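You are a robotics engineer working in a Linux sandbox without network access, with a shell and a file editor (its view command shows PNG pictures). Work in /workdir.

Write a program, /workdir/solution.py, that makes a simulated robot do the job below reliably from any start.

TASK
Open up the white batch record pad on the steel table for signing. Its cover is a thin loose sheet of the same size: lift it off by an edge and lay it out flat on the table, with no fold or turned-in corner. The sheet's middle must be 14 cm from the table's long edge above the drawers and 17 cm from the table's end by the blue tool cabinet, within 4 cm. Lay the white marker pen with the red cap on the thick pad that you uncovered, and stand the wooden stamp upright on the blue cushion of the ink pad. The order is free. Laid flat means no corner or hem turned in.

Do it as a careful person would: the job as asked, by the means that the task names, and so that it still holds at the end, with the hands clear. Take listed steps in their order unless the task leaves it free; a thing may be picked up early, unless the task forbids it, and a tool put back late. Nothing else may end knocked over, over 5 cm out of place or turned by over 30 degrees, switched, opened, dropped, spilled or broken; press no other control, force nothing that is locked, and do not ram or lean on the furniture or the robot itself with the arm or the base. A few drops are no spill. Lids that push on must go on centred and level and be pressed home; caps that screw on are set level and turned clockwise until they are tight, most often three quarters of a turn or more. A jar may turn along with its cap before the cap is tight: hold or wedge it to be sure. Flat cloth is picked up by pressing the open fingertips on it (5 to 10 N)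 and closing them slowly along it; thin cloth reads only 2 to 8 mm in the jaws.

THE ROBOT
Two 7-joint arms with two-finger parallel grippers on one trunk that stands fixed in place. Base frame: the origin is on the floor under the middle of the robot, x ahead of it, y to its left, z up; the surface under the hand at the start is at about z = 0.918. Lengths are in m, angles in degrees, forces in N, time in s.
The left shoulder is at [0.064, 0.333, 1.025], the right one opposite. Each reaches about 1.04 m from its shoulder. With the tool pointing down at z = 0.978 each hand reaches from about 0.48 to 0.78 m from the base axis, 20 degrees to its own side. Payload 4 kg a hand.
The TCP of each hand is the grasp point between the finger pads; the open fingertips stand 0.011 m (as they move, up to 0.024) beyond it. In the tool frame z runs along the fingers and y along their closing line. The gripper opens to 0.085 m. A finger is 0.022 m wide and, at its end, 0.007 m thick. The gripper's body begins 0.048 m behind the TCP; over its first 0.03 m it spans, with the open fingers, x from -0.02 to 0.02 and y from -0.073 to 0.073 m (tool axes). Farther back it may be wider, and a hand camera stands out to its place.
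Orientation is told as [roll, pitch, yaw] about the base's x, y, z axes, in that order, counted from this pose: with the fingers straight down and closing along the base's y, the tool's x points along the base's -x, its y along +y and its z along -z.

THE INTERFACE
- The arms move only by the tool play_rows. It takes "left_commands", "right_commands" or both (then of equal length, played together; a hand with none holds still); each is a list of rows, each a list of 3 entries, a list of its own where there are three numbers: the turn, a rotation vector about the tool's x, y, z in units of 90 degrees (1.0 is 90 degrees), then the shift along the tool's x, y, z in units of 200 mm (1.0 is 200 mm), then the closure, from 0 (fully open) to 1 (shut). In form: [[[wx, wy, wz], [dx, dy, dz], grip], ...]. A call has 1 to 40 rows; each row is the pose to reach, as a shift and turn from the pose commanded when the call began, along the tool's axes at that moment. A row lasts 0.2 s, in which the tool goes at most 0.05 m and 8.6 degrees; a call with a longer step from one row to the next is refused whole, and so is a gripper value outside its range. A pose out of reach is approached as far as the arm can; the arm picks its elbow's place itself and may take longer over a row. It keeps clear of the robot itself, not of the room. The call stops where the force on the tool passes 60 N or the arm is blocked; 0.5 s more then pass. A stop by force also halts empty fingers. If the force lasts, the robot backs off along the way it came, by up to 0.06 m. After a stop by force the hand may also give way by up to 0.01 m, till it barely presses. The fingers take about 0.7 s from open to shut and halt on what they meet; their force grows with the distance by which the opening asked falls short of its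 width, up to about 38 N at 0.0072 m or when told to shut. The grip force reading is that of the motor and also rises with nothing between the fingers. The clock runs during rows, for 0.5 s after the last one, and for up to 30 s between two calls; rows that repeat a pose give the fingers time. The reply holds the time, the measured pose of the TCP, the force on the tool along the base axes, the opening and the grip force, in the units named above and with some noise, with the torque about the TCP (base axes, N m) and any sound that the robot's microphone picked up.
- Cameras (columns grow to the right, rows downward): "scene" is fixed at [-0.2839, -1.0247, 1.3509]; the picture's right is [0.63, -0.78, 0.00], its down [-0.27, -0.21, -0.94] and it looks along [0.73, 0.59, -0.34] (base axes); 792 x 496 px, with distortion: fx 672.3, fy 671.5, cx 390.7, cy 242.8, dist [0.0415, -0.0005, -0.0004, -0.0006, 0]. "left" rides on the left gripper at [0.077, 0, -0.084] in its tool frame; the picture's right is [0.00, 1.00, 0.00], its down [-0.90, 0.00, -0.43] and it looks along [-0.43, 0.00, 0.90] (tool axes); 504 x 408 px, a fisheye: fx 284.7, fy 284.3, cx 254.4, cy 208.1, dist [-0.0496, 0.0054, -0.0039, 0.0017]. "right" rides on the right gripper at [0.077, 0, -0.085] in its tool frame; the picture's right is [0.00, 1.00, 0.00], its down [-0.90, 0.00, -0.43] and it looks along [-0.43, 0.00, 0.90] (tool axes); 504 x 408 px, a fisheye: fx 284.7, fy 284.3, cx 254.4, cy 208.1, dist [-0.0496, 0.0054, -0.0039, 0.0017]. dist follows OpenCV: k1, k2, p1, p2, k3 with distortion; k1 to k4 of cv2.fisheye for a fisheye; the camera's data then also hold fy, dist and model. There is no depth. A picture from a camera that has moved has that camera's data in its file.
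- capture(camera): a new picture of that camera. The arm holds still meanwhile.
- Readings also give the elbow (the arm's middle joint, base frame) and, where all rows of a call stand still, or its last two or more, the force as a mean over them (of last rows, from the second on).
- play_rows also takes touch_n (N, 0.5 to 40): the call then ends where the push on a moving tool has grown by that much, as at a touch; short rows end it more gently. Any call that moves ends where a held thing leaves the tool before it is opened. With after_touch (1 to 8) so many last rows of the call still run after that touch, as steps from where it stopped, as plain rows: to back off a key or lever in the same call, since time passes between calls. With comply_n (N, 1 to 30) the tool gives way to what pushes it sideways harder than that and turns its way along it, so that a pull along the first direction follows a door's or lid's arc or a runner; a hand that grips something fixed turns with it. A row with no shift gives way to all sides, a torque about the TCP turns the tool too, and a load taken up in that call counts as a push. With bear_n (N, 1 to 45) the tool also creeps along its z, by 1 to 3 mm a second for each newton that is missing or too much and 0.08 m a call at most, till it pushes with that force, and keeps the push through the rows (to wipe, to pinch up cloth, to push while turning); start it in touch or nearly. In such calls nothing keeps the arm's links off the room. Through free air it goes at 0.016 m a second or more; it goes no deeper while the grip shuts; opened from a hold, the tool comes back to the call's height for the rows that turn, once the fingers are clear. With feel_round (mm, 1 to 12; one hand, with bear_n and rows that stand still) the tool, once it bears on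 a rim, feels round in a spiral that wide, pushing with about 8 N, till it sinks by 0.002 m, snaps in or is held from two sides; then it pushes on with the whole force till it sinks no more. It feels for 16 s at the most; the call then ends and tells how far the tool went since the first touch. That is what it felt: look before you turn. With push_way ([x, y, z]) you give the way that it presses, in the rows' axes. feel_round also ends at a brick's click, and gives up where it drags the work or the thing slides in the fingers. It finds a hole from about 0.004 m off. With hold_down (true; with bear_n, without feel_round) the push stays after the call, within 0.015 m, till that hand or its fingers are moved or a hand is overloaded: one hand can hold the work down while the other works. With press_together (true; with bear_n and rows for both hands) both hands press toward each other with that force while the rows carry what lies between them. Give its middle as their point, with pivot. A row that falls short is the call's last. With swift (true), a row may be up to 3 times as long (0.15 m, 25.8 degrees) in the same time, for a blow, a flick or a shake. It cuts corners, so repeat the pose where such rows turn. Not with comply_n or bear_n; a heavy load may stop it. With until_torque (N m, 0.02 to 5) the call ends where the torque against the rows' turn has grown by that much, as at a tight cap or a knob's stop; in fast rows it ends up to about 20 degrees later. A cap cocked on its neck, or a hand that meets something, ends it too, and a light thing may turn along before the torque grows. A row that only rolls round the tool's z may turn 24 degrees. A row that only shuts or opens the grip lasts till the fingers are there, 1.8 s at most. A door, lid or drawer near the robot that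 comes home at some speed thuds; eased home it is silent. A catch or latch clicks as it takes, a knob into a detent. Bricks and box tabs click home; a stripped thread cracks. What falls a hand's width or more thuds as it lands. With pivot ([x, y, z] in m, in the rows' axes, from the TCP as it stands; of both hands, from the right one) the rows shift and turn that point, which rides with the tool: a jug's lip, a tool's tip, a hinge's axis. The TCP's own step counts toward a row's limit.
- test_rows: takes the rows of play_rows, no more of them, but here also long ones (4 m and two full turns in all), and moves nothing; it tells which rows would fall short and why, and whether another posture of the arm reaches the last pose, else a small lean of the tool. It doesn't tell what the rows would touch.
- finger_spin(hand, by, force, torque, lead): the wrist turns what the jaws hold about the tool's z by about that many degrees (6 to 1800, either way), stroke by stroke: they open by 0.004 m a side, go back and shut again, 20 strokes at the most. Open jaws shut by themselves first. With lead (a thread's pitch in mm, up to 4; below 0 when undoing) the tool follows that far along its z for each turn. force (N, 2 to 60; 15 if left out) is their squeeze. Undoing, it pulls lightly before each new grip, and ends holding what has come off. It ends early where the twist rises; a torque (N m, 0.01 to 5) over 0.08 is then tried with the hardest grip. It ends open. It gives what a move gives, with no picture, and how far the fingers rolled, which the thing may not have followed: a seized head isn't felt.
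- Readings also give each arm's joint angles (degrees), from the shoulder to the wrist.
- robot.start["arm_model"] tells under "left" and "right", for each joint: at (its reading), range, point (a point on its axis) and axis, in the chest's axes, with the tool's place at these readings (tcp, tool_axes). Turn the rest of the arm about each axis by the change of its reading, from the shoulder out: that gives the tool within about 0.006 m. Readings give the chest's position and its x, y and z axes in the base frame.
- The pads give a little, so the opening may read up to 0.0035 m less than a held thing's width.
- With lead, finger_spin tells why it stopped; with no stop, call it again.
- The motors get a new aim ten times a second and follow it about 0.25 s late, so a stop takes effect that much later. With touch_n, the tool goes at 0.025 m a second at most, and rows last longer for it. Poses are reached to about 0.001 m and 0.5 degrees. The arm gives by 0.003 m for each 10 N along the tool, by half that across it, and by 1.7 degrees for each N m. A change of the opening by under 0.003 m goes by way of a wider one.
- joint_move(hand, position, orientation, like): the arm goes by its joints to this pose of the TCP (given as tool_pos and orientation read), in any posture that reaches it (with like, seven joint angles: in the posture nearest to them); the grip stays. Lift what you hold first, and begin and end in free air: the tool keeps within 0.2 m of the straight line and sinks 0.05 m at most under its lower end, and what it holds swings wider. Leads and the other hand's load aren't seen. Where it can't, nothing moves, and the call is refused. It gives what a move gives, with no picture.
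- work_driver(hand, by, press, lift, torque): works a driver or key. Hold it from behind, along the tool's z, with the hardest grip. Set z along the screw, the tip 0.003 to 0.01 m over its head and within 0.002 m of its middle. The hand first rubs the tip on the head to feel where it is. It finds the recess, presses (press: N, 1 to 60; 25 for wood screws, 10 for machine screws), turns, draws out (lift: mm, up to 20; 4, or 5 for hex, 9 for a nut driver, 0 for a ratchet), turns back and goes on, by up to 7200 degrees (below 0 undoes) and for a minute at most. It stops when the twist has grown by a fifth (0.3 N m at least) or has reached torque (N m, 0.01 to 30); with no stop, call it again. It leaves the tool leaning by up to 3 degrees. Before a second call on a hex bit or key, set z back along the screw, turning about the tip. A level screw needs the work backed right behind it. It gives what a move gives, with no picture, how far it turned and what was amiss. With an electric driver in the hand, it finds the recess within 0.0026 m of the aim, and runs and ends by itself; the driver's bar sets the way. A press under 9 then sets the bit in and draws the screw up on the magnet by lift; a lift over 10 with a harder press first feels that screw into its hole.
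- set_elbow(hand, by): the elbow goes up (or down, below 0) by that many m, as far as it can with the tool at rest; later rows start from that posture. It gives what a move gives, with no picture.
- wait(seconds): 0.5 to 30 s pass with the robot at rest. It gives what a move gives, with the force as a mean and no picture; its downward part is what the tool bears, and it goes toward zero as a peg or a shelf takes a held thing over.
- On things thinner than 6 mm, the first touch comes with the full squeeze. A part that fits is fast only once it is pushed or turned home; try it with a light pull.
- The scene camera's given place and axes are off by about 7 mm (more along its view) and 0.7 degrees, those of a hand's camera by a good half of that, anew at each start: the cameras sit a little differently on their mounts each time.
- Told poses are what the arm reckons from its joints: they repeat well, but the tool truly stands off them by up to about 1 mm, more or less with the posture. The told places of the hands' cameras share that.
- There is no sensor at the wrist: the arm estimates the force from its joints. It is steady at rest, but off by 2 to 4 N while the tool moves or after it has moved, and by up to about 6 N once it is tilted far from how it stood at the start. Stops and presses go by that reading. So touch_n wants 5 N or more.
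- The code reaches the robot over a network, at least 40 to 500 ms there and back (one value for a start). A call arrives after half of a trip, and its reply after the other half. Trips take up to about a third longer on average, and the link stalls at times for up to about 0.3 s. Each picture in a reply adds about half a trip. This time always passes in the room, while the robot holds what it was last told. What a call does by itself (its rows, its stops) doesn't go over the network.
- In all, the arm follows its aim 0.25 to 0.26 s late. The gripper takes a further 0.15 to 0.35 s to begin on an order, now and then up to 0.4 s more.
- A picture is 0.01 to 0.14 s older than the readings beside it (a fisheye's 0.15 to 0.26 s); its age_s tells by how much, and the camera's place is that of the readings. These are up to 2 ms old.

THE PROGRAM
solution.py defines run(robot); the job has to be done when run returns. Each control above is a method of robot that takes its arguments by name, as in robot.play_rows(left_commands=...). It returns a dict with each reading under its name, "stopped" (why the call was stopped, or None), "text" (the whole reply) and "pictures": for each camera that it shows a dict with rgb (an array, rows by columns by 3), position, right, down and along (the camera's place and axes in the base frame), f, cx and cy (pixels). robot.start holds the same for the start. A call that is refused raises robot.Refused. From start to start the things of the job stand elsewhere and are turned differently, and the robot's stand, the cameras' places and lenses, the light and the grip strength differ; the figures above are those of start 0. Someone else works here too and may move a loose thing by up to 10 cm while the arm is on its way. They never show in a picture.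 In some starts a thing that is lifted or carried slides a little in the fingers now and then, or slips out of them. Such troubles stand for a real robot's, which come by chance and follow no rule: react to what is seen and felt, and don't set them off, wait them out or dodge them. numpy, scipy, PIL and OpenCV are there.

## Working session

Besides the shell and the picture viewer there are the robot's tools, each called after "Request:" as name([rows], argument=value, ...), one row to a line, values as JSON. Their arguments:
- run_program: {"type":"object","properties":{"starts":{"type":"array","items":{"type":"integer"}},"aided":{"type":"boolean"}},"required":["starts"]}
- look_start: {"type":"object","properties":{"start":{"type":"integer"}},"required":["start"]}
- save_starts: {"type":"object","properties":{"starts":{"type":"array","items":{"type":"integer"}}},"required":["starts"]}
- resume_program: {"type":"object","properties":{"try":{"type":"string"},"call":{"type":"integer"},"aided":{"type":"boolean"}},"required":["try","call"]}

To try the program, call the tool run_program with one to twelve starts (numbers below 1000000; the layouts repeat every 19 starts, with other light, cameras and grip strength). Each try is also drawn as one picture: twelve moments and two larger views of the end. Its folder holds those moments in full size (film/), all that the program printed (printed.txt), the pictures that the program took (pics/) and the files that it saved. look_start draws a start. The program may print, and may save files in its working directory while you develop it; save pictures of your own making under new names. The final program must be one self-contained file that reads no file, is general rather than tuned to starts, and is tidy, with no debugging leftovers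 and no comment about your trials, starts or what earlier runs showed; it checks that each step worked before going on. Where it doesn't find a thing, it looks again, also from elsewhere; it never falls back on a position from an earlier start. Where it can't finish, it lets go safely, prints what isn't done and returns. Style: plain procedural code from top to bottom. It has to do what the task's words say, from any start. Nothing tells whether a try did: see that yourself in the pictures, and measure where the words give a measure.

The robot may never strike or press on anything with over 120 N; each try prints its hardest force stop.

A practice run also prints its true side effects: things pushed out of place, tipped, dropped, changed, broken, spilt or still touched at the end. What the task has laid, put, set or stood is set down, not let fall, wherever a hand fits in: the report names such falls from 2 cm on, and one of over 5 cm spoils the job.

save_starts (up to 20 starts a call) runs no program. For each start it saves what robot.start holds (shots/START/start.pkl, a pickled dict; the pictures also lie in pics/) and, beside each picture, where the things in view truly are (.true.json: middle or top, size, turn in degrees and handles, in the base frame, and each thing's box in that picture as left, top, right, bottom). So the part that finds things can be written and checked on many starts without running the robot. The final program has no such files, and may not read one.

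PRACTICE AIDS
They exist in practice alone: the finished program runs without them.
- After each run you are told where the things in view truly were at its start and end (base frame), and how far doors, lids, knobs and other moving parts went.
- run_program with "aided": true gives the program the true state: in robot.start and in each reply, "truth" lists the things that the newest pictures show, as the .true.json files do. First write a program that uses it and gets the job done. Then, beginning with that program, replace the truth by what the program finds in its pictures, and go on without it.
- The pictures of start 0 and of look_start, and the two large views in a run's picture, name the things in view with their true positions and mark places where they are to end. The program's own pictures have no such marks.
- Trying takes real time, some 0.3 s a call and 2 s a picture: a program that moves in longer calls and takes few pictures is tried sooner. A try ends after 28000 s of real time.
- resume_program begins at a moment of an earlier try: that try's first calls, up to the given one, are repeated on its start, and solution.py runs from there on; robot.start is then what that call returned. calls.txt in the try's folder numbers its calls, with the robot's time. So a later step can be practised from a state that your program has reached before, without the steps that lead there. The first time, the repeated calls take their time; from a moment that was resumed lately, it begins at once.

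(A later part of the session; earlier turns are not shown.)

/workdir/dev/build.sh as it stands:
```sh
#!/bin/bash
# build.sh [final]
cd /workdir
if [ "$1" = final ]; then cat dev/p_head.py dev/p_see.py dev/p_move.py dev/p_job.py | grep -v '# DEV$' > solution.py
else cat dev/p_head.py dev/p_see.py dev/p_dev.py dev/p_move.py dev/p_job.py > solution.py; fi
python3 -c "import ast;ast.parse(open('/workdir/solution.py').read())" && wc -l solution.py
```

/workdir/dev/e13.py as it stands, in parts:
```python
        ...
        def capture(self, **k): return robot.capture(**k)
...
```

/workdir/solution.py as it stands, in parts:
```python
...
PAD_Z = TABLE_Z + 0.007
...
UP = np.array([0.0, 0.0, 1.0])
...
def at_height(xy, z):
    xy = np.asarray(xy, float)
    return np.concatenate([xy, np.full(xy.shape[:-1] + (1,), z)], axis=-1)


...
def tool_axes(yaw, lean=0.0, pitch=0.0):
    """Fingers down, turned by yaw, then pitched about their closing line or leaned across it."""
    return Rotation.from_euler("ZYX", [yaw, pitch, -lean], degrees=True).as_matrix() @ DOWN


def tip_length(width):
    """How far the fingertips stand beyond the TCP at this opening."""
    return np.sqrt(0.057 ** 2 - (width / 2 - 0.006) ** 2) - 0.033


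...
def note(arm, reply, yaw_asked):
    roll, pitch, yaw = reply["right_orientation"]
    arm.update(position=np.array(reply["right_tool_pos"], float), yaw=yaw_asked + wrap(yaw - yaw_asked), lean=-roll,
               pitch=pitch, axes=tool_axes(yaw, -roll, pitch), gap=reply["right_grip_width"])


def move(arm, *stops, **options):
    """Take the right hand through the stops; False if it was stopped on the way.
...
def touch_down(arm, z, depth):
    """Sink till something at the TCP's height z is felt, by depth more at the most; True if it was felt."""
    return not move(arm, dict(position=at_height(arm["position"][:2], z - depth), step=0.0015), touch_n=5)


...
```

```bash
cd /workdir; cat dev/p_job.py
```

```text
# ---------------------------------------------------------------- getting to know the table

def calibrate(arm, cover):
    """Looks at the closed pad from four sides tell how far the camera sits off its given place."""
    for _ in range(3):
        rows, places = [], []
        for yaw, aside in ((270, 0.05), (270, -0.05), (90, -0.05), (90, 0.05)):
            view = look_from(arm, cover["xy"] + [aside, 0], yaw)
            for fit in find_prints(view)[:1]:
                slope = (fit["xy"] - view["position"][:2]) / (view["position"][2] - PAD_Z)
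                rows.append(np.hstack([np.eye(2), -np.column_stack([np.eye(2), slope]) @ arm["axes"]]))
                places.append(fit["xy"])
                angle = fit["angle"]
        if len(places) == 4:
            solution = np.linalg.lstsq(np.vstack(rows), np.hstack(places), rcond=None)[0]
            print("calib", solution.round(4), (1000 * (np.vstack(rows) @ solution - np.hstack(places))).round(1))  # DEV
            if abs(np.vstack(rows) @ solution - np.hstack(places)).max() < 0.003:
                arm["camera_shift"] = solution[2:]
                return dict(xy=solution[:2], angle=angle)
        cover = search(arm, find_prints, "pad", cover)
    raise RuntimeError("the pad was not seen clearly")


def measure_goal(arm, pad):
    """The cover's goal from the table's corner, once two looks agree on it."""
    goals = []
    for shift, height in (((0, -0.13), 0.21), ((-0.03, -0.2), 0.19), ((0.02, -0.17), 0.25), ((-0.04, -0.25), 0.23),
                          ((0.04, -0.1), 0.23), ((0, -0.3), 0.25)):
        goal = find_sheet_goal(look_from(arm, pad["xy"] + shift, 0, TABLE_Z + height), pad)
        print("goal", goal)  # DEV
        if goal is not None:
            for other in goals:
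                if apart(goal, other) < 0.012:
                    return dict(xy=(goal["xy"] + other["xy"]) / 2)
            goals.append(goal)
    raise RuntimeError("the table's corner was not found")


def survey(arm):
    """Park the left hand, sweep the table in a zigzag with the right one and note where everything is."""
    move_joints(arm["robot"], "left", np.array([0.38, 0.30, 1.25]), 30, arm["robot"].start["left_joint angles"])
    places = [((0.42, 0.50, 0.45)[i % 3], 0.01 - 0.05 * i) for i in range(13)]
    take_posture(arm, places[0])
    views = [look_from(arm, xy, 90, SURVEY_Z) for xy in places]

    def locate(find, name):
        found = best_first([fit for view in views[::2] for fit in find(view)])
        report(name, found[0]) if found else print("no", name)  # DEV
        return found[0] if found else search(arm, find, name)
    cover = calibrate(arm, locate(find_prints, "pad"))
    for view in views:
        view["position"] += tool_axes(90) @ arm["camera_shift"]
    pad = dict(cover, angle=wrap(cover["angle"] + 180))
    scene = dict(cover=cover, lifted=False, pad=pad, goal=measure_goal(arm, pad),
                 cushion=locate(find_cushions, "ink pad"), stamp=locate(find_stamps, "stamp"),
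                 marker=locate(find_pens, "marker"))
    obstacles = find_obstacles(views)
    scene["obstacles"] = obstacles[np.linalg.norm(obstacles[:, :2] - scene["stamp"]["xy"], axis=1) > 0.04]
    return scene


# ---------------------------------------------------------------- the cover

def over_pad(cover, pad):
    return inside(cover, pad, (0.065, 0.045))


def find_covers(view, pad):
    """Prints that are not the pad's own, on the pad or on the table."""
    covers = []
    for fit in find_prints(view):
        if not over_pad(fit, pad):
            covers.append(fit_pattern(view, "ink", PRINT, TABLE_Z + 0.001, fit))
        elif abs(wrap(fit["angle"] - pad["angle"])) > 45:
            covers.append(fit)
    return covers


def slide_cover(arm, cover, z, target):
    """Ease the cover along under the shut fingertips till its middle is at the target."""
    contact = z + tip_length(0)
    move(arm, dict(position=at_height(cover["xy"], contact + 0.03), width=0),
         dict(position=at_height(cover["xy"], contact + 0.01), rows=3))
    # A first touch settles the sheet, so that the fingertips then bear on it alone.
    touch_down(arm, contact, 0.008)
    move(arm, dict(position=arm["position"] + 0.006 * UP, step=0.001))
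    if touch_down(arm, contact, 0.008):
        move(arm, dict(rows=2), dict(position=at_height(target, arm["position"][2]), step=0.003), {}, bear_n=3)
    move(arm, dict(position=arm["position"] + 0.02 * UP, step=0.005))
    return dict(cover, xy=target)


def carry_cover(arm, cover, goal):
    """Take the cover by its overhanging edge and lay it out at the goal; False if the edge was missed."""
    facing = wrap(cover["angle"] + 90, 180)
    yaw, ahead = facing + 90, at_height(heading(facing), 0)

    def lower_tip():
        return arm["position"] + arm["axes"] @ [0, arm["width"] / 2, tip_length(arm["width"])]

    def lower_tip_at(place, lean, width, **pace):
        reach = tool_axes(yaw, lean) @ [0, width / 2, tip_length(width)]
        return dict(position=place - reach, yaw=yaw, lean=lean, width=width, **pace)

    # The lower fingertip comes down on the table before the edge and slides under it; the hand then leans further.
    before, slot = at_height(cover["xy"], TABLE_Z) - (SHEET_SHORT / 2 + 0.006) * ahead, 0.012
    take_posture(arm, cover["xy"])
    move(arm, dict(position=at_height(cover["xy"], LOOK_Z), width=slot))
    move(arm, lower_tip_at(before + 0.032 * UP, 43, slot), lower_tip_at(before + 0.012 * UP, 43, slot, rows=3))
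    if move(arm, lower_tip_at(before - 0.003 * UP, 43, slot, step=0.001), touch_n=5):
        return False
    move(arm, dict(position=arm["position"] + 0.011 * ahead, step=0.002), touch_n=15)
    move(arm, lower_tip_at(lower_tip() + 0.003 * ahead + 0.003 * UP, 54, slot, rows=5), touch_n=15)
    move(arm, dict(width=0))
    if arm["gap"] < 0.004:
        move(arm, dict(position=arm["position"] + 0.003 * ahead + 0.03 * UP, step=0.005))
    if not 0.0002 < arm["gap"] < 0.004:
        move(arm, dict(width=slot), dict(position=arm["position"] - 0.02 * ahead + 0.005 * UP, rows=4))
        return False

    # The cover hangs clear of the pad on its way; its far edge lands first and the hand backs off as it sinks.
    end = at_height(goal["xy"], TABLE_Z + 0.02) - (SHEET_SHORT / 2 - 0.003) * ahead
    if move(arm, lower_tip_at(lower_tip() + 0.022 * ahead + 0.074 * UP, 55, 0, step=0.008),
            lower_tip_at(end + 0.035 * ahead + 0.095 * UP, 55, 0, step=0.012)):
        move(arm, lower_tip_at(end + 0.005 * ahead + 0.04 * UP, 55, 0, step=0.006),
             lower_tip_at(end, 55, 0, step=0.006), touch_n=10)
    lower = arm["position"] - 0.004 * UP
    move(arm, dict(width=0.008), dict(position=lower, rows=2), dict(position=lower - 0.022 * ahead, rows=4),
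         dict(position=lower - 0.022 * ahead + 0.05 * UP, rows=3))
    return True


def open_pad(arm, scene):
    """Get the cover off the pad and flat on its goal; True once it is seen there."""
    def find(view):
        return find_covers(view, scene["pad"])
    for _ in range(16):
        view = look_from(arm, scene["cover"]["xy"], 90)
        found, expected = find(view), scene["cover"]
        cover = scene["cover"] = found[0] if found else search(arm, find, "cover", expected)
        report("cover", cover)  # DEV
        if not found or apart(cover, expected) > 0.02:
            continue
        if scene["lifted"] and not over_pad(cover, scene["pad"]):
            if apart(cover, scene["goal"]) < 0.012:
                return True
            scene["cover"] = slide_cover(arm, cover, TABLE_Z, scene["goal"]["xy"])
            continue
        facing, overhang = wrap(cover["angle"] + 90, 180), measure_overhang(view, cover)
        print("overhang", overhang)  # DEV
        if overhang is None:
            scene["pad"] = dict(cover, angle=wrap(cover["angle"] + 180))
            target = cover["xy"] - OVERHANG * heading(facing) - ASIDE * heading(facing + 90)
            scene["cover"] = slide_cover(arm, cover, PAD_Z, target)
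        elif abs(overhang - OVERHANG) > 0.004:
            scene["cover"] = slide_cover(arm, cover, PAD_Z, cover["xy"] + (overhang - OVERHANG) * heading(facing))
        elif carry_cover(arm, cover, scene["goal"]):
            scene.update(cover=scene["goal"], lifted=True)
    return False


# ---------------------------------------------------------------- the stamp and the marker

# How a thing is taken: its half length and thickness, the TCP's height over its foot for the last
# look and for the grip, the opening on the way in, and the shifts along it that the grip may have.
STAMP = dict(name="stamp", find=find_stamps, half=0.031, thickness=0.031, glance=0.125, hold=0.062,
             opening=0.055, shifts=(0,))
FALLEN_STAMP = dict(STAMP, half=0.065, glance=0.11, hold=0.027, opening=0.048)
MARKER = dict(name="marker", find=find_pens, half=0.068, thickness=0.018, glance=0.09, hold=0.026,
              opening=0.034, shifts=(0, -0.012, 0.012, -0.024, 0.024, -0.034, 0.034))


def hand_boxes(width):
    """Fingers, links, knuckles and camera in the tool's axes: least x, greatest x, half y, greatest z."""
    return [(-0.011, 0.011, width / 2 + 0.008, 0.024), (-0.02, 0.02, width / 2 + 0.031, -0.018),
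            (-0.03, 0.03, 0.07, -0.05), (-0.06, 0.10, 0.04, -0.065)]


def crowding(obstacles, position, yaw, boxes):
    """0 if every obstacle is well clear of the boxes; it grows as they come near or inside."""
    x, y, z = ((obstacles - position) @ tool_axes(yaw)).T
    gaps = [np.max([least - x, x - most, abs(y) - half, z - lowest], axis=0) for least, most, half, lowest in boxes]
    return float((np.maximum(0.01 - np.min(gaps, axis=0), 0) ** 2).sum() * 1e4)


def obstacles_for(scene, kind):
    """What stands in the way of this thing: for the marker, the stamp does too."""
    if kind is not MARKER:
        return scene["obstacles"]
    stamp = grid(scene["stamp"]["xy"], 0, (0.02, 0.02), 0.004).reshape(-1, 2)
    return np.vstack([scene["obstacles"], at_height(stamp, CUSHION_Z + KNOB_HEIGHT + KNOB_RADIUS)])


def ground(scene, thing):
    """The height of what the thing rests on."""
    if inside(thing, scene["cushion"], (0.055, 0.036)):
        return CUSHION_Z
    return PAD_Z if over_pad(thing, scene["pad"]) else TABLE_Z


def plan_grasp(arm, scene, kind):
    """The grip across the thing that leaves the hand room, as near to its middle as may be."""
    thing, obstacles, grasps = scene[kind["name"]], obstacles_for(scene, kind), []
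    yaws = wrist_yaws(thing["angle"])
    if kind is FALLEN_STAMP:  # its sole must point away from the camera
        yaws = [bearing(thing["xy"]) + np.clip((thing["angle"] - bearing(thing["xy"])) % 360, 20, 340)]
    for yaw in yaws:
        for shift in kind["shifts"]:
            position = at_height(thing["xy"] + shift * heading(thing["angle"]), ground(scene, thing) + kind["hold"])
            cost = crowding(obstacles, position, yaw, hand_boxes(kind["opening"])) + 100 * abs(shift)
            grasps.append(dict(position=position, yaw=yaw, score=-cost - abs(yaw - arm["yaw"]) / 200))
    return best_first(grasps)[0]


def let_go(arm, kind):
    """Open the fingers and draw them straight up."""
    move(arm, dict(width=kind["opening"]))
    move(arm, dict(position=arm["position"] + 0.04 * UP, step=0.012))
    rise(arm)


def hover(arm, grasp, z, width):
    """Bring the hand over the grip at this height; a long shift or turn is made higher up."""
    xy = grasp["position"][:2]
    stop = dict(position=at_height(xy, z), yaw=grasp["yaw"], width=width)
    if np.linalg.norm(xy - arm["position"][:2]) > 0.025 or abs(grasp["yaw"] - arm["yaw"]) > 15:
        rise(arm)
        move(arm, dict(stop, position=at_height(xy, LOOK_Z)))
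    move(arm, stop, {})


def pick_up(arm, scene, kind):
    """Take the thing, looking at it twice on the way down; True if it is in the fingers."""
    name, rests_on = kind["name"], ground(scene, scene[kind["name"]])

    def find(view):
        return kind["find"](view, rests_on)
    for z, width in ((LOOK_Z, OPEN), (rests_on + kind["glance"], kind["opening"])):
        hover(arm, plan_grasp(arm, scene, kind), z, width)
        found, expected = find(look(arm)), scene[name]
        thing = scene[name] = found[0] if found else search(arm, find, name, expected)
        report(name + ("" if found else " searched"), scene[name])  # DEV
        if apart(thing, expected) > 0.02 or thing.get("fallen", False) != (kind is FALLEN_STAMP):
            return False
    grasp = plan_grasp(arm, scene, kind)
    print("grasp", grasp)  # DEV
    hover(arm, grasp, grasp["position"][2] + 0.045, kind["opening"])
    if not move(arm, dict(position=grasp["position"], step=0.004), touch_n=6):
        move(arm, dict(position=arm["position"] + 0.002 * UP))
    if np.linalg.norm(arm["position"] - grasp["position"]) < 0.022:
        move(arm, dict(width=0), {})
        if abs(arm["gap"] - kind["thickness"]) < 0.005:
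            return True
    let_go(arm, kind)
    return False


def set_down(arm, kind, z):
    """Lower what is in hand till it bears, with the TCP at about z, and let go; True if it was held till then."""
    for _ in range(2):
        if touch_down(arm, z, 0.01) and arm["position"][2] < z + 0.004:
            break
    held = arm["gap"] > kind["thickness"] / 2
    let_go(arm, kind)
    return held


def plan_carry(first, last, boxes, obstacles):
    """Stops between two poses (x, y, z, yaw), as low and as straight as the obstacles allow."""
    middle, side = (first + last) / 2, np.array([first[1] - last[1], last[0] - first[0], 0, 0])
    ways = []
    for lift in (0.03, 0.075, 0.12):
        for bow in (0, -0.2, 0.2, -0.4, 0.4):
            for yaw in (middle[3], first[3], last[3]):
                stops = np.array([first, middle + bow * side, last])
                stops[:, 2], stops[1, 3] = first[2] + lift, yaw
                if stops[1, 0] >= min(first[0], last[0]):
                    poses = np.vstack([np.linspace(a, b, 8) for a, b in zip(stops, stops[1:])])
                    cost = max(crowding(obstacles, pose[:3], pose[3], boxes) for pose in poses)
                    ways.append(dict(stops=stops, score=-cost - 300 * lift - 5 * abs(bow)))
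    print("carry", best_first(ways)[0]["stops"].round(3).tolist(), best_first(ways)[0]["score"])  # DEV
    return [dict(position=stop[:3], yaw=stop[3], step=0.015) for stop in best_first(ways)[0]["stops"]]


def carry(arm, scene, kind, xy, yaw):
    """Lift the thing in hand and take its middle over this place. Gives the stops, or None if it slipped."""
    name, gap = kind["name"], arm["gap"]
    offset = (scene[name]["xy"] - arm["position"][:2]) @ arm["axes"][:2, 0]
    first = np.array([*arm["position"], arm["yaw"]])
    last = np.array([*(xy + offset * heading(yaw)), first[2], yaw])
    load = (offset - kind["half"], offset + kind["half"], kind["thickness"] / 2, kind["hold"])
    stops = plan_carry(first, last, hand_boxes(kind["thickness"]) + [load], obstacles_for(scene, kind))
    for leg in (stops[:1], stops[1:]):
        if not move(arm, *leg, {}) or arm["gap"] < gap - 0.0015:
            scene[name] = dict(scene[name], xy=arm["position"][:2])
            if arm["gap"] > 0.003:
                set_down(arm, kind, ground(scene, scene[name]) + kind["hold"])
            return None
    return stops


def bring(arm, scene, kind, target, z, still_there):
    """Carry the thing in hand to the target and set it down lined up with it; or back, if the target is gone."""
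    grip_z = arm["position"][2]
    yaw = min(wrist_yaws(target["angle"]), key=lambda yaw: abs(yaw - arm["yaw"]))
    stops = carry(arm, scene, kind, target["xy"], yaw)
    if stops and still_there(look(arm)):
        scene[kind["name"]] = dict(target, placed=set_down(arm, kind, z + kind["hold"]))
    elif stops:
        move(arm, *stops[::-1], {})
        set_down(arm, kind, grip_z)


def right_stamp(arm, scene):
    """Take the fallen stamp by its knob, swing it upright over the cushion and leave it standing there."""
    xy, yaw, pitch = scene["cushion"]["xy"], 265, 78
    take_posture(arm, xy)
    if pick_up(arm, scene, FALLEN_STAMP) and carry(arm, scene, FALLEN_STAMP, xy, yaw):
        move(arm, dict(position=at_height(xy, CUSHION_Z + 0.085), step=0.015), dict(pitch=pitch), {})
        set_down(arm, STAMP, CUSHION_Z + 0.07)
        scene["stamp"] = dict(scene["cushion"])


def stand_stamp(arm, scene):
    """Get the stamp to stand on the cushion; True once it has been set down and is seen there."""
    def check_cushion(view):
        fit = fit_pattern(view, "blue", CUSHION, CUSHION_Z, scene["cushion"], "bare")
        report("cushion", fit)  # DEV
        return fit if fit["score"] > 0.75 and apart(fit, scene["cushion"]) < 0.012 else None
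    for _ in range(14):
        view = look_from(arm, scene["cushion"]["xy"], wrist_yaws(scene["cushion"]["angle"])[0])
        cushion = scene["cushion"] = check_cushion(view) or search(arm, find_cushions, "ink pad", scene["cushion"])
        for stamp in find_stamps(view, CUSHION_Z):
            report("stamp", stamp)  # DEV
            if apart(stamp, cushion) < 0.012 and not stamp["fallen"] and scene["stamp"].get("placed"):
                return True
        if scene["stamp"].get("fallen"):
            right_stamp(arm, scene)
        elif pick_up(arm, scene, STAMP):
            bring(arm, scene, STAMP, cushion, CUSHION_Z, check_cushion)
    return False


def lay_marker(arm, scene):
    """Get the marker to lie on the open pad; True once it has been set down and is seen there."""
    def check_pad(view):
        fit = fit_pattern(view, "ink", PRINT, PAD_Z, scene["pad"], "bare")
        report("pad", fit)  # DEV
        return fit if fit["score"] > 0.72 and apart(fit, scene["pad"]) < 0.015 else None

    def find_pads(view):
        return [fit for fit in find_prints(view) if apart(fit, scene["cover"]) > 0.05]
    for _ in range(14):
        view = look_from(arm, scene["pad"]["xy"], 90)
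        pad = scene["pad"] = check_pad(view) or search(arm, find_pads, "pad", scene["pad"])
        for marker in find_pens(view, PAD_Z):
            report("marker", marker)  # DEV
            if apart(marker, pad) < 0.025 and scene["marker"].get("placed"):
                return True
        if pick_up(arm, scene, MARKER):
            bring(arm, scene, MARKER, pad, PAD_Z, check_pad)
    return False


# ---------------------------------------------------------------- the job

def clear_hand(arm):
    """Set down whatever is still in the fingers and take the hand up."""
    if arm["width"] == 0 and arm["gap"] > 0.0002:
        touch_down(arm, TABLE_Z, 0)
        move(arm, dict(width=min(arm["gap"] + 0.016, OPEN)))
    rise(arm)


def attempt(arm, step, *arguments):
    """The step's result, or None, with the hand clear, if it had to be given up."""
    try:
        return step(arm, *arguments)
    except Exception as trouble:
        print(f"Gave up a step: {trouble}")
        clear_hand(arm)
        return None


def run(robot):
    arm = dict(robot=robot, width=OPEN, camera_shift=np.zeros(3))
    note(arm, robot.start, 0)
    scene = attempt(arm, survey) or attempt(arm, survey)
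    opened = stamped = laid = False
    # The second round finds each thing in its place, or puts it right.
    for _ in range(2 if scene else 0):
        opened = attempt(arm, open_pad, scene)
        stamped = attempt(arm, stand_stamp, scene)
        laid = opened and attempt(arm, lay_marker, scene)
    clear_hand(arm)
    for done, words in ((opened, "the cover lies flat in its place"), (stamped, "the stamp stands on the cushion"),
                        (laid, "the marker lies on the open pad")):
        print(f"{'Done' if done else 'Not done'}: {words}")
```

```bash
cd /workdir; cat dev/p_see.py; cat dev/p_dev.py
```

```text
# ---------------------------------------------------------------- pictures

def heading(angle):
    return np.array([np.cos(np.radians(angle)), np.sin(np.radians(angle))])


def wrap(angle, period=360.0):
    return (angle + period / 2) % period - period / 2


def at_height(xy, z):
    xy = np.asarray(xy, float)
    return np.concatenate([xy, np.full(xy.shape[:-1] + (1,), z)], axis=-1)


def band(value, low, high):
    """0 up to low, 1 from high on, a ramp between."""
    return np.clip((value - low) / (high - low), 0, 1)


def apart(one, other):
    return np.linalg.norm(one["xy"] - other["xy"])


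def inside(thing, area, half):
    """Whether the thing's middle is in the rectangle of these half sides that lies as the area does."""
    return all(abs((thing["xy"] - area["xy"]) @ heading(area["angle"] + turn)) < side
               for turn, side in zip((0, 90), half))


def best_first(fits):
    return sorted(fits, key=lambda fit: -fit["score"])


def make_view(picture, width):
    """A hand picture with its colour cast taken out and one layer for each colour looked for."""
    view = dict(picture)
    rgb = np.asarray(picture["rgb"], np.float32)
    rows, cols = np.indices(rgb.shape[:2])
    seen = (np.hypot(cols - view["cx"], rows - view["cy"]) < 0.95 * view["f"]).astype(np.uint8)
    for side in (-1, 1):
        for inward in np.linspace(0, 3.6 * (OPEN - width), 4):
            outline = (np.array(FINGER_OUTLINE) - [inward, 0]) * [side * view["f"], view["f"]]
            cv2.fillPoly(seen, [(outline + [view["cx"], view["cy"]]).round().astype(np.int32)], 0)
    pixels = rgb[seen > 0]
    pixels = pixels[(pixels.max(axis=1) < 254) & (pixels.min(axis=1) > 30)]
    tint = np.median(pixels / pixels.mean(axis=1, keepdims=True), axis=0)
    even = cv2.GaussianBlur(rgb, (0, 0), 0.7) / np.float32(tint)
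    hue, saturation, value = cv2.split(cv2.cvtColor(even / 255, cv2.COLOR_RGB2HSV))
    coloured = band(saturation, 0.18, 0.35) * band(value, 0.10, 0.18) * seen
    shade = np.log(even[..., 0] + 20)
    paper = cv2.morphologyEx(shade, cv2.MORPH_CLOSE, cv2.getStructuringElement(cv2.MORPH_ELLIPSE, (17, 17)))
    blueness = (even[..., 2] - even[..., 0]) / np.median(pixels)
    view["seen"] = seen
    view["grey"] = np.log(even.mean(axis=2) + 20)
    view["ink"] = band(cv2.GaussianBlur(paper - shade, (0, 0), 1.0), 0.03, 0.28) * seen
    view["blue"] = band(-abs(hue - 222), -24, -16) * band(blueness, 0.12, 0.3) * seen
    view["red"] = band(-abs(wrap(hue - 357)), -18, -12) * coloured
    view["wood"] = band(-abs(hue - 32), -14, -8) * coloured
    view["bare"] = seen * (cv2.dilate(view["red"] + view["wood"], np.ones((9, 9), np.uint8)) < 0.5)
    return view


def project(view, points):
    """Pixels at which the fisheye shows these points."""
    rays = np.asarray(points, float) - view["position"]
    x, y, z = rays @ view["right"], rays @ view["down"], rays @ view["along"]
    radius = np.maximum(np.hypot(x, y), 1e-9)
    angle = np.minimum(np.arctan2(radius, z), 1.4)
    scale = angle * np.polyval([*view["dist"][::-1], 1.0], angle ** 2) / radius
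    return np.stack([view["cx"] + view["f"] * x * scale, view["cy"] + view["fy"] * y * scale], axis=-1)


def back_project(view, pixel, z):
    """Where the ray through a pixel meets the level plane at z; None if it is too flat."""
    x, y = (pixel[0] - view["cx"]) / view["f"], (pixel[1] - view["cy"]) / view["fy"]
    radius = max(np.hypot(x, y), 1e-9)
    angle = radius
    for _ in range(6):
        angle = radius / np.polyval([*view["dist"][::-1], 1.0], angle ** 2)
    ray = np.sin(angle) * (x * view["right"] + y * view["down"]) / radius + np.cos(angle) * view["along"]
    if ray[2] > -0.4:
        return None
    return (view["position"] + ray * (z - view["position"][2]) / ray[2])[:2]


def grid(centre, angle, half, step):
    """Points of a level rectangle: columns run along angle, rows across it."""
    along, across = (np.arange(-round(h / step), round(h / step) + 1) * step for h in half)
    return centre + along[None, :, None] * heading(angle) + across[:, None, None] * heading(angle + 90)


def sample(view, layer, xy, z):
    pixels = project(view, at_height(xy, z)).astype(np.float32)
    return cv2.remap(np.asarray(view[layer], np.float32), pixels, None, cv2.INTER_LINEAR)


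def draw_pattern(pattern, step):
    half, boxes = pattern
    points = grid(np.zeros(2), 0, np.array(half) / 1000, step) * 1000
    image = np.zeros(points.shape[:2], np.float32)
    soft = 1000 * step
    for u0, u1, v0, v1, strength in boxes:
        along = band(points[..., 0], u0 - soft, u0 + soft) - band(points[..., 0], u1 - soft, u1 + soft)
        across = band(points[..., 1], v0 - soft, v0 + soft) - band(points[..., 1], v1 - soft, v1 + soft)
        image += strength * along * across
    return image


def likeness(a, b):
    a, b = a - a.mean(), b - b.mean()
    return float((a * b).sum() / np.sqrt(((a * a).sum() + 1e-3 * a.size) * (b * b).sum() + 1e-9))


def climb(score, xy, angle):
    """The best place and turn near a first guess."""
    first = np.array([xy[0], xy[1], angle])
    simplex = first + np.vstack([np.zeros(3), np.diag([0.004, 0.004, 5.0])])
    best = minimize(lambda q: -score(q[:2], q[2]), first, method="Nelder-Mead",
                    options=dict(initial_simplex=simplex, maxfev=130))
    return dict(xy=best.x[:2], angle=wrap(best.x[2]), score=-best.fun)


def fit_pattern(view, layer, pattern, z, guess, mask="seen"):
    """The best fit of a flat pattern near a guess, judged where the mask leaves it in sight."""
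    half, drawn = np.array(pattern[0]) / 1000, draw_pattern(pattern, 0.0015)

    def score(xy, angle):
        points = grid(xy, angle, half, 0.0015)
        shown = sample(view, mask, points, z) > 0.5
        if shown.mean() < 0.25:
            return 0.0
        return likeness(sample(view, layer, points, z)[shown], drawn[shown])
    return climb(score, guess["xy"], guess["angle"])


def match_pattern(view, layer, pattern, z, least, in_view=0.92):
    """All places where a flat pattern lies at height z with this share of it in view, the likest first."""
    step, reach = 0.003, 0.33
    centre = back_project(view, (view["cx"], view["cy"] - 0.2 * view["f"]), z)
    points = grid(centre, 0, (reach, reach), step / 2)
    plan = cv2.GaussianBlur(sample(view, layer, points, z), (0, 0), 1.2)[::2, ::2]
    middle = len(plan) // 2
    drawn = draw_pattern(pattern, step)
    drawn = (drawn - drawn.mean()) / np.linalg.norm(drawn - drawn.mean())
    guesses = []
    for angle in range(0, 360, 6):
        turned = cv2.warpAffine(plan, cv2.getRotationMatrix2D((middle, middle), angle, 1), plan.shape)
        mean, square = (cv2.blur(image, drawn.shape[::-1]) for image in (turned, turned * turned))
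        scores = cv2.filter2D(turned, -1, drawn) / np.sqrt((abs(square - mean * mean) + 2e-3) * drawn.size)
        _, score, _, (col, row) = cv2.minMaxLoc(scores)
        xy = centre + step * ((col - middle) * heading(angle) + (row - middle) * heading(angle + 90))
        guesses.append(dict(xy=xy, angle=angle, score=score))
    tried, found = [], []
    for guess in best_first(guesses):
        if guess["score"] < least - 0.15 or len(tried) == 5:
            break
        if any(apart(guess, other) < 0.02 and abs(wrap(guess["angle"] - other["angle"])) < 40 for other in tried):
            continue
        tried.append(guess)
        fit = fit_pattern(view, layer, pattern, z, guess)
        window = grid(fit["xy"], fit["angle"], np.array(pattern[0]) / 1000, 0.005)
        if fit["score"] > least and sample(view, "seen", window, z).mean() > in_view:
            found.append(fit)
    return best_first(found)


def find_prints(view, z=PAD_Z):
    """Printed faces, of the cover or of the pad. The blue stripe lies toward angle + 90."""
    prints, text = [], draw_pattern(PRINT, 0.0015)[4:-7]
    for fit in match_pattern(view, "ink", PRINT, z, 0.72):
        face = sample(view, "ink", grid(fit["xy"], fit["angle"], np.array(PRINT[0]) / 1000, 0.0015), z)
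        stripe = grid(fit["xy"] + STRIPE_OFFSET * heading(fit["angle"] + 90), fit["angle"], (0.065, 0.001), 0.001)
        if likeness(face[4:-7], text) > 0.5 and sample(view, "blue", stripe, z).mean() > 0.15:
            prints.append(fit)
    return prints


def measure_overhang(view, cover):
    """How far the cover juts over the pad's near side, by the pad's stripe at its left; None if that is hidden."""
    facing = wrap(cover["angle"] + 90, 180)
    in_line = cover["xy"] - STRIPE_OFFSET * heading(cover["angle"] + 90)
    beside = grid(in_line + (SHEET_LONG / 2 + 0.011) * heading(facing + 90), facing, (0.04, 0.004), 0.001)
    blue = np.maximum(sample(view, "blue", beside, PAD_Z).mean(axis=0) - 0.1, 0)
    if blue.sum() < 0.5:
        return None
    return np.average((beside.mean(axis=0) - in_line) @ heading(facing), weights=blue)


def find_cushions(view):
    return match_pattern(view, "blue", CUSHION, CUSHION_Z, 0.8)


def find_pens(view, rests_on=TABLE_Z):
    """Markers, known by the red cap, which lies toward angle, the pale barrel and the red tail."""
    z = rests_on + PEN_RADIUS
    pens = []
    for pen in match_pattern(view, "red", PEN, z, 0.7, in_view=0.75):
        tail, barrel = (grid(pen["xy"] + offset * heading(pen["angle"]), pen["angle"], half, 0.002)
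                        for offset, half in ((-0.064, (0.004, 0.004)), (-0.02, (0.03, 0.004))))
        pale = np.median(sample(view, "grey", barrel, z)) > np.median(view["grey"][view["seen"] > 0]) - 0.3
        if pale and sample(view, "red", tail, z).mean() > 0.25:
            pens.append(pen)
    return pens


def stamp_parts(pose):
    """The stamp's wood as convex bodies (block, neck, knob) resting in this pose, from the spot under its knob."""
    def rings(profile):
        return np.array([[*(radius * heading(a)), z] for z, radius in profile for a in range(0, 360, 30)])
    block = np.array([[x, y, z] for x in (-0.0305, 0.0305) for y in (-0.0135, 0.0135) for z in (0.004, 0.019)])
    ball = [(KNOB_HEIGHT + KNOB_RADIUS * heading(a)[1], KNOB_RADIUS * heading(a)[0]) for a in range(-20, 91, 22)]
    spin, tilt, knob_height = pose
    turn = Rotation.from_euler("zy", [spin, -tilt], degrees=True)
    return [turn.apply(part - KNOB_HEIGHT * UP) + knob_height * UP
            for part in (block, rings([(0.019, 0.008), (0.038, 0.007)]), rings([(0.038, 0.007)] + ball))]


def stamp_overlap(view, parts, xy, angle, z, fallen):
    """How well the outline of a stamp placed so agrees with the wood in the picture."""
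    turn = Rotation.from_euler("z", angle, degrees=True).as_matrix()
    outlines = [project(view, part @ turn.T + at_height(xy, z)) for part in parts]
    corner = np.floor(np.vstack(outlines).min(axis=0)).astype(int) - 8
    size = np.ceil(np.vstack(outlines).max(axis=0)).astype(int) + 8 - corner
    if size.max() > 300:
        return 0.0
    block, neck, knob = shapes = np.zeros((3, *size[::-1]), np.uint8)
    for shape, outline in zip(shapes, outlines):
        hull = cv2.convexHull(((outline - corner) * 16).round().astype(np.int32))
        cv2.fillConvexPoly(shape, hull, 255, cv2.LINE_AA, 4)
    whole = shapes.max(axis=0)
    judged = cv2.dilate(whole, np.ones((13, 13), np.uint8)) > 0
    if fallen:  # the side of the block, which then faces up, bears a label
        judged &= block <= np.maximum(neck, knob)
    shape = band(cv2.GaussianBlur(whole.astype(np.float32), (0, 0), 1.0), 130, 255)[judged]
    wood = cv2.warpAffine(np.asarray(view["wood"], np.float32), np.float32([[1, 0, -corner[0]], [0, 1, -corner[1]]]),
                          tuple(int(n) for n in size))[judged]
    return float(wood @ shape / (wood @ wood + shape @ shape - wood @ shape + 1e-6))


def fit_stamp(view, pixel, pose, rests_on):
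    """The best place and turn for a stamp in this pose whose wood shows round this pixel."""
    parts, fallen = stamp_parts(pose), pose != UPRIGHT
    middle = np.vstack(parts[1:]).mean(axis=0) if fallen else 0.035 * UP
    xy = back_project(view, pixel, rests_on + middle[2])
    if xy is None:
        return dict(score=0.0)

    def overlap(place, angle):
        return stamp_overlap(view, parts, place, angle, rests_on, fallen)
    guesses = [(place - middle[0] * heading(angle), angle) for place in grid(xy, 0, (0.01, 0.01), 0.01).reshape(-1, 2)
               for angle in range(0, 360 if fallen else 180, 30)]
    guesses.sort(key=lambda guess: -overlap(*guess))
    return dict(best_first(climb(overlap, *guess) for guess in guesses[:3])[0], fallen=fallen)


def find_stamps(view, rests_on=TABLE_Z):
    """Stamps, placed by their knob. An upright block runs along angle; a fallen one lies toward it."""
    count, _, stats, middles = cv2.connectedComponentsWithStats((view["wood"] > 0.5).astype(np.uint8))
    stamps = []
    for blob in sorted(range(1, count), key=lambda i: -stats[i, cv2.CC_STAT_AREA])[:3]:
        if stats[blob, cv2.CC_STAT_AREA] > 200:
            fits = [fit_stamp(view, middles[blob], UPRIGHT, rests_on)]
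            if 0.3 < fits[0]["score"] < 0.85:
                fits += [fit_stamp(view, middles[blob], pose, rests_on) for pose in FALLEN]
            stamps += best_first(fit for fit in fits if fit["score"] > (0.88 if fit.get("fallen") else 0.7))[:1]
    return best_first(stamps)


def first_line(view, origin, outward, half_length, nearest):
    """The first long straight edge in the table's plane that is met on the way from origin outward."""
    step, reach = 0.002, 0.55
    turns = np.arange(-10, 10.1, 0.5)
    profiles = []
    for turn in turns:
        points = grid(origin + reach / 2 * heading(outward + turn), outward + turn, (reach / 2, half_length), step)
        grey = cv2.blur(sample(view, "grey", points, TABLE_Z), (1, 9))
        seen = cv2.erode(sample(view, "seen", points, TABLE_Z), np.ones((11, 9), np.uint8)) > 0.99
        sharp = abs(grey - cv2.GaussianBlur(grey, (9, 1), 2.0)) * seen
        profiles.append(np.percentile(cv2.blur(sharp, (3, 1)), 30, axis=0))
    profiles = np.array(profiles)
    profiles[:, :round(nearest / step)] = 0
    strong = np.flatnonzero(profiles.max(axis=0) > max(0.006, 3.5 * np.median(profiles[profiles > 0])))
    if not len(strong):
        return None
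    close = profiles[:, strong[0]:strong[0] + 6]
    row, col = np.unravel_index(close.argmax(), close.shape)
    return (strong[0] + col) * step, outward + turns[row]


def find_sheet_goal(view, pad):
    """The cover's goal, measured from the table's edge at the robot's side and from its right-hand end."""
    edge = first_line(view, pad["xy"] + [0, -0.08], 180, 0.14, 0.06)
    if edge is None:
        return None
    distance, outward = edge
    on_line = pad["xy"] + [0, -0.08] + (distance - GOAL_FROM_EDGE) * heading(outward)
    end = first_line(view, on_line + 0.03 * heading(outward), outward + 90, 0.09, 0.12)
    if end is None or abs(wrap(end[1] - outward - 90)) > 4:
        return None
    return dict(xy=on_line + (end[0] - GOAL_FROM_END) * heading(outward + 90), angle=wrap(outward + 90))


def find_obstacles(views):
    """Points on whatever stands up from the table: where four views in a row agree at one height."""
    step, window = 0.002, (7, 7)
    places = np.array([view["position"][:2] for view in views])
    low, high = places.min(axis=0) - [0.25, 0.12], places.max(axis=0) + [0.3, 0.2]
    points = grid((low + high) / 2, 0, (high - low) / 2, step)
    heights = TABLE_Z + np.arange(-0.01, 0.125, 0.005)
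    agreement = np.zeros((len(heights), *points.shape[:2]), np.float32)
    for level, z in enumerate(heights):
        patches = []
        for view in views:
            grey = sample(view, "grey", points, z)
            detail = cv2.GaussianBlur(grey, (0, 0), 0.7) - cv2.GaussianBlur(grey, (0, 0), 2.0)
            detail *= cv2.erode(sample(view, "seen", points, z), np.ones((9, 9), np.uint8)) > 0.99
            patches.append((detail, np.sqrt(abs(cv2.blur(detail * detail, window)) + 1e-4)))
        near, far = ([cv2.blur(a[0] * b[0], window) / (a[1] * b[1]) for a, b in zip(patches, patches[gap:])]
                     for gap in (1, 2))
        agreement[level] = np.min([near[:-2], near[1:-1], near[2:], far[:-1], far[1:]], axis=0).max(axis=0)
    tops = heights[agreement.argmax(axis=0)]
    tall = (agreement.max(axis=0) > 0.62) & (tops > TABLE_Z + 0.033)
    return np.dstack([points, tops])[::2, ::2][tall[::2, ::2]]


def log(arm, reply, pose, options):
    off = (arm["position"] - pose[:3]) * 1000
    if reply["stopped"] or options or np.linalg.norm(off) > 2.5 or pose[6] < 0.001 or abs(wrap(arm["yaw"] - pose[3])) > 1.5:
        print("  t%.0f" % reply["t"], arm["position"].round(4).tolist(), "off", off.round(1).tolist(), "yaw %.0f lean %.0f p %.0f" % (arm["yaw"], arm["lean"], arm["pitch"]),
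              "w %.4f f %.1f" % (arm["gap"], reply["right_grasp_force"]), "F", reply["right_force"], "q", [round(v) for v in reply["right_joint angles"]], options or "", (reply["stopped"] or "")[:60])


def report(name, fit):
    print(name, fit["xy"].round(4).tolist(), "%.1f" % fit["angle"], "%.2f" % fit["score"], "FALLEN" if fit.get("fallen") else "")


import builtins
LOG = open("log.txt", "w")


def print(*words):
    builtins.print(*words, file=LOG, flush=True)
    if words and isinstance(words[0], (bool, str)) and (isinstance(words[0], bool) or words[0].startswith(("Not", "Done", "Gave"))):
        builtins.print(*words)
```

```bash
cd /workdir; cat dev/e26.py; ls runs | tail -20; ls runs/049*/ runs/049*/pics; cat runs/049*/printed.txt | head -50; sed -n 38,56p runs/041_start206/calls.txt; cat dev/off.py
```

```text
def run(robot):
    say = builtins.print
    arm = dict(robot=robot, width=0, camera_shift=np.zeros(3))
    note(arm, robot.start, 90)
    contact = PAD_Z + tip_length(0)
    def stuck(tag):
        r = robot.capture(camera="right")
        t = [t for t in r["truth"] if t["name"] == "batch record sheet"][0]
        say(tag, "tcp %.4f" % arm["position"][2], t["centre"], "corners", [round(1000 * (c[2] - 0.925)) for c in t["own_corners"]], "top", t["top_z"])
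        return t["centre"][2] > 0.929
    def tip_at(place, side, lean, width, **pace):
        reach = tool_axes(90, lean) @ [0, side * width / 2, tip_length(width)]
        return dict(position=place - reach, lean=lean, width=width, **pace)
    def tip(side):
        return arm["position"] + arm["axes"] @ [0, side * arm["width"] / 2, tip_length(arm["width"])]
    def peel(side, width, lean):
        xy = arm["position"][:2].copy()
        move(arm, dict(position=at_height(xy, contact + 0.02), width=width, step=0.005), dict(lean=side * lean), {})
        touch_down(arm, contact, 0.008)
        stuck("  pinned")
        move(arm, dict(rows=4), bear_n=5)
        stuck("  borne")
        move(arm, dict(position=arm["position"] + 0.015 * UP, step=0.005), dict(position=at_height(xy, contact + 0.021), lean=0), {})
    for case in CASES:
        peel(*case)
        if not stuck(case):
            break
039_start105
040_start105
041_start200
041_start201
041_start202
041_start203
041_start204
041_start205
041_start206
041_start207
041_start208
041_start209
042_start206
043_start206
044_start206
045_start206
046_start206
047_start206
048_start206
049_start206
runs/049_start206/:
calls.txt
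film
film.png
log.txt
pics
printed.txt
solution.py

runs/049_start206/pics:
062_right.json
062_right.png
064_right.json
064_right.png
067_right.json
067_right.png
071_right.json
071_right.png
073_right.json
073_right.png
075_right.json
075_right.png
  pinned tcp 0.9532 [0.34, -0.61, 0.938] corners [53, 25, 1, 0] top 0.978
  borne tcp 0.9529 [0.34, -0.61, 0.937] corners [53, 25, 1, 0] top 0.978
(-1, 0.02, 15) tcp 0.9672 [0.343, -0.61, 0.942] corners [63, 12, -1, 14] top 0.988
  pinned tcp 0.9547 [0.325, -0.608, 0.925] corners [3, -7, 0, 0] top 0.928
  borne tcp 0.9543 [0.324, -0.608, 0.925] corners [3, -7, 0, 0] top 0.928
(-1, 0.02, 30) tcp 0.9681 [0.324, -0.608, 0.925] corners [1, -7, 3, 0] top 0.929
38 53.5 s capture
39 55.3 s play_rows
40 55.4 s capture
41 71.1 s play_rows
42 71.2 s capture
43 74.0 s play_rows
44 76.3 s play_rows
45 78.3 s play_rows
46 80.3 s play_rows
47 83.9 s play_rows
48 85.5 s play_rows
49 87.1 s play_rows
50 88.6 s play_rows
51 88.7 s capture
52 90.7 s play_rows
53 90.8 s capture
54 94.9 s play_rows
55 95.0 s capture
56 99.0 s play_rows
import json,glob,sys,time,pickle
from PIL import Image
exec(open('/workdir/dev/p_head.py').read()+open('/workdir/dev/p_see.py').read()+open('/workdir/dev/p_dev.py').read().split('import builtins')[0]+open('/workdir/dev/p_move.py').read()+open('/workdir/dev/p_job.py').read())
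def load(f,w=0.085):
    d=json.load(open(f[:-4]+'.json'))
    for k in ('position','right','down','along','dist'): d[k]=np.array(d[k],float)
    d['rgb']=np.array(Image.open(f).convert('RGB'))
    return make_view(d,w)
def pics(run): return sorted(glob.glob(f'/workdir/runs/{run}/pics/*_right.png'),key=lambda f:int(f.split('/')[-1].split('_')[0]))
def cloud_pic(run):
    V=[load(f) for f in pics(run)[1:14]]
    sh=[l for l in open(f"/workdir/runs/{run}/log.txt") if l.startswith("calib")][-1].split("]")[0].split("[")[1].split()[2:]
    for v in V: v["position"]+=tool_axes(90)@np.array(sh,float)
    t0=time.time(); C=find_obstacles(V); print(run,len(C),time.time()-t0)
    G=grid(np.array([0.5,-0.33]),0,(0.33,0.48),0.0015)
    acc=0;n=1e-6
    for v in V[::2]:
        v['r']=v['rgb']; s=sample(v,'seen',G,TABLE_Z)[...,None]/(1e-4+np.linalg.norm(G-v['position'][:2],axis=2)[...,None]**2)**3
        acc=acc+sample(v,'r',G,TABLE_Z)*s; n=n+s
    im=np.ascontiguousarray((acc/n)[...,::-1].astype(np.uint8))
    for p in C:
        c=((p[:2]-G[0,0])/0.0015).round().astype(int)
        col=cv2.applyColorMap(np.uint8([[min(255,(p[2]-TABLE_Z)/0.12*255)]]),cv2.COLORMAP_JET)[0,0].tolist()
        cv2.circle(im,tuple(c.tolist()),1,col,-1)
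    return im[::-1]
if __name__=='__main__':
    cv2.imwrite('/workdir/dev/m.png',np.hstack([cloud_pic(r) for r in sys.argv[1:]]))
```

```bash
cd /workdir; ls runs/04[2-9]_start206/pics | head -80; cat dev/mont.py; python3 -c "
from PIL import Image
import glob
fs=sorted(glob.glob('runs/049_start206/pics/*.png'))
ims=[Image.open(f).convert('RGB') for f in fs]
W,H=ims[0].size
m=Image.new('RGB',(W*3,H*2))
for i,im in enumerate(ims): m.paste(im,((i%3)*W,(i//3)*H))
m.save('dev/m.png')"
```

```text
runs/042_start206/pics:
055_right.json
055_right.png

runs/043_start206/pics:
058_right.json
058_right.png

runs/044_start206/pics:
059_right.json
059_right.png

runs/045_start206/pics:
061_right.json
061_right.png
063_right.json
063_right.png
066_right.json
066_right.png
069_right.json
069_right.png
072_right.json
072_right.png
075_right.json
075_right.png
077_right.json
077_right.png
080_right.json
080_right.png
083_right.json
083_right.png
085_right.json
085_right.png

runs/046_start206/pics:
053_right.json
053_right.png
058_right.json
058_right.png
063_right.json
063_right.png
068_right.json
068_right.png
073_right.json
073_right.png
078_right.json
078_right.png
083_right.json
083_right.png
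088_right.json
088_right.png
093_right.json
093_right.png
097_right.json
097_right.png
102_right.json
102_right.png
107_right.json
107_right.png
112_right.json
112_right.png
116_right.json
116_right.png
121_right.json
121_right.png
126_right.json
126_right.png
130_right.json
130_right.png
135_right.json
135_right.png
139_right.json
139_right.png
144_right.json
144_right.png
149_right.json
149_right.png
153_right.json
153_right.png
158_right.json
import sys,glob
from PIL import Image, ImageDraw
# usage: mont.py out cols scale [crop=x0,y0,x1,y1] files...
out,cols,sc=sys.argv[1],int(sys.argv[2]),float(sys.argv[3]); fs=sys.argv[4:]
ims=[];crop=None
for f in fs:
    if f.startswith('crop='):
        crop=tuple(map(int,f[5:].split(','))) if f[5:] else None; continue
    im=Image.open(f).convert('RGB')
    if crop: im=im.crop(crop)
    im=im.resize((int(im.width*sc),int(im.height*sc)),Image.LANCZOS); ImageDraw.Draw(im).text((3,3),'/'.join(f.split('/')[-3:])[-34:],fill='yellow'); ims.append(im)
w=max(i.width for i in ims);h=max(i.height for i in ims)
W=Image.new('RGB',(w*cols,h*((len(ims)+cols-1)//cols)))
for j,im in enumerate(ims): W.paste(im,((j%cols)*w,(j//cols)*h))
W.save(out)
```

View /workdir/dev/m.png

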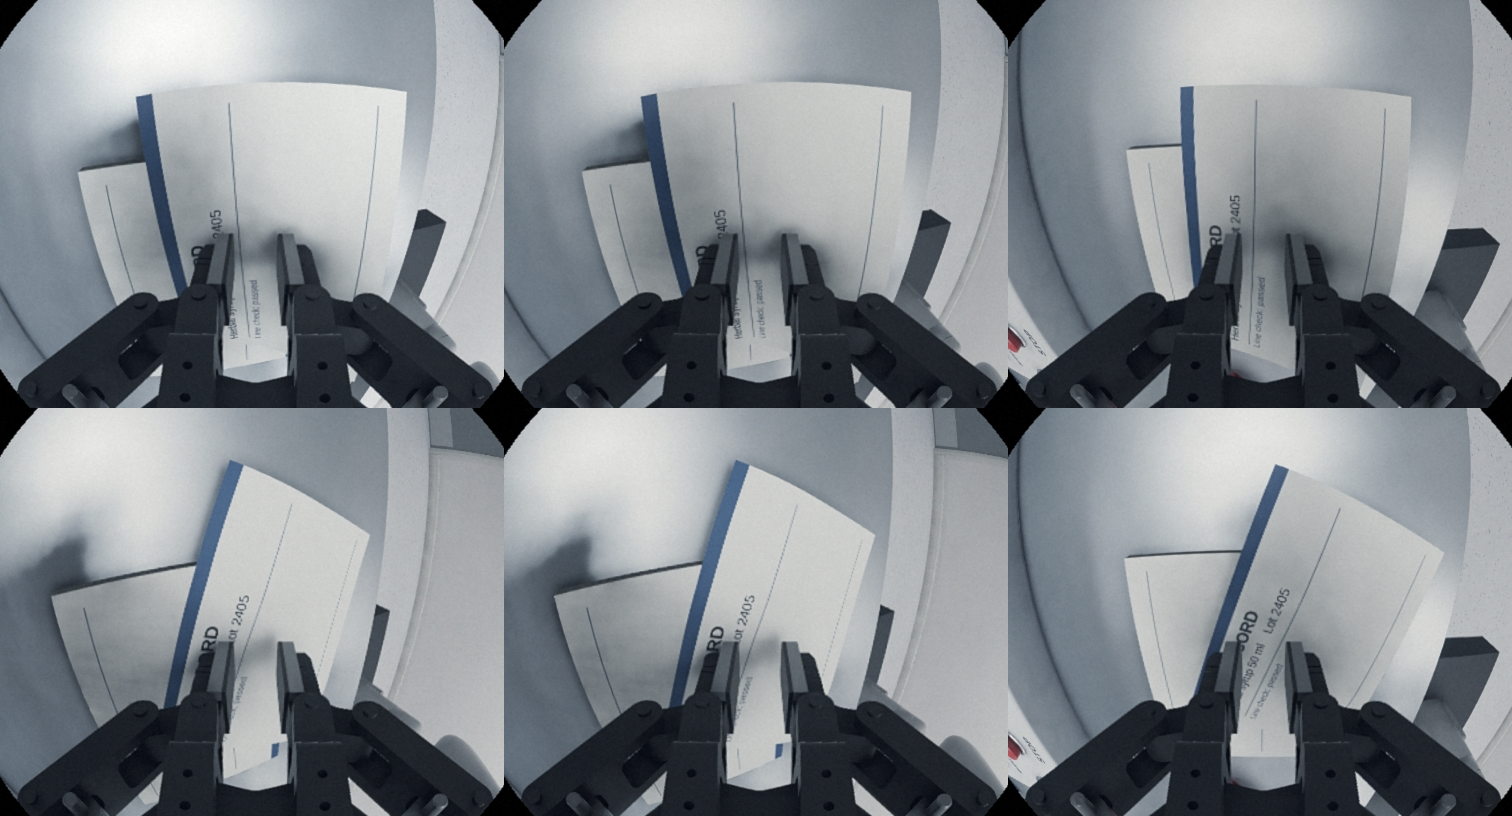

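```bash
cd /workdir; cat > dev/e27.py <<'EOF'

def run(robot):
    say = builtins.print
    arm = dict(robot=robot, width=0, camera_shift=np.zeros(3))
    note(arm, robot.start, 90)
    contact = PAD_Z + tip_length(0)
    def stuck(tag):
        r = robot.capture(camera="right")
        t = [t for t in r["truth"] if t["name"] == "batch record sheet"][0]
        say(tag, "tcp", arm["position"].round(4), t["centre"], "corners", [[round(c[0], 3), round(c[1], 3), round(1000 * (c[2] - 0.925))] for c in t["own_corners"]], "top", t["top_z"])
        return t["centre"][2] > 0.929
    xy = arm["position"][:2].copy()
    stuck("start")
    move(arm, dict(position=arm["position"] + 0.02 * UP, step=0.005))
    stuck("lifted")
    width = 0.03
    for side in (1, -1):
        move(arm, dict(position=at_height(xy, contact + 0.004), width=width, step=0.005), {})
        touch_down(arm, contact, 0.008)
        stuck("  touched")
        tip = [0, side * width / 2, tip_length(width)]
        pinned = arm["position"] + arm["axes"] @ tip
        move(arm, *(dict(position=pinned - tool_axes(90, lean) @ tip, lean=lean) for lean in side * np.arange(5, 31, 5)), {}, bear_n=5)
        stuck("  leaned")
        move(arm, dict(position=arm["position"] + 0.01 * UP, step=0.005), dict(position=at_height(xy, contact + 0.02), lean=0), {})
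        stuck(side)
EOF
dev/build.sh; cat dev/e27.py >> solution.py
```

```text
897 solution.py
```

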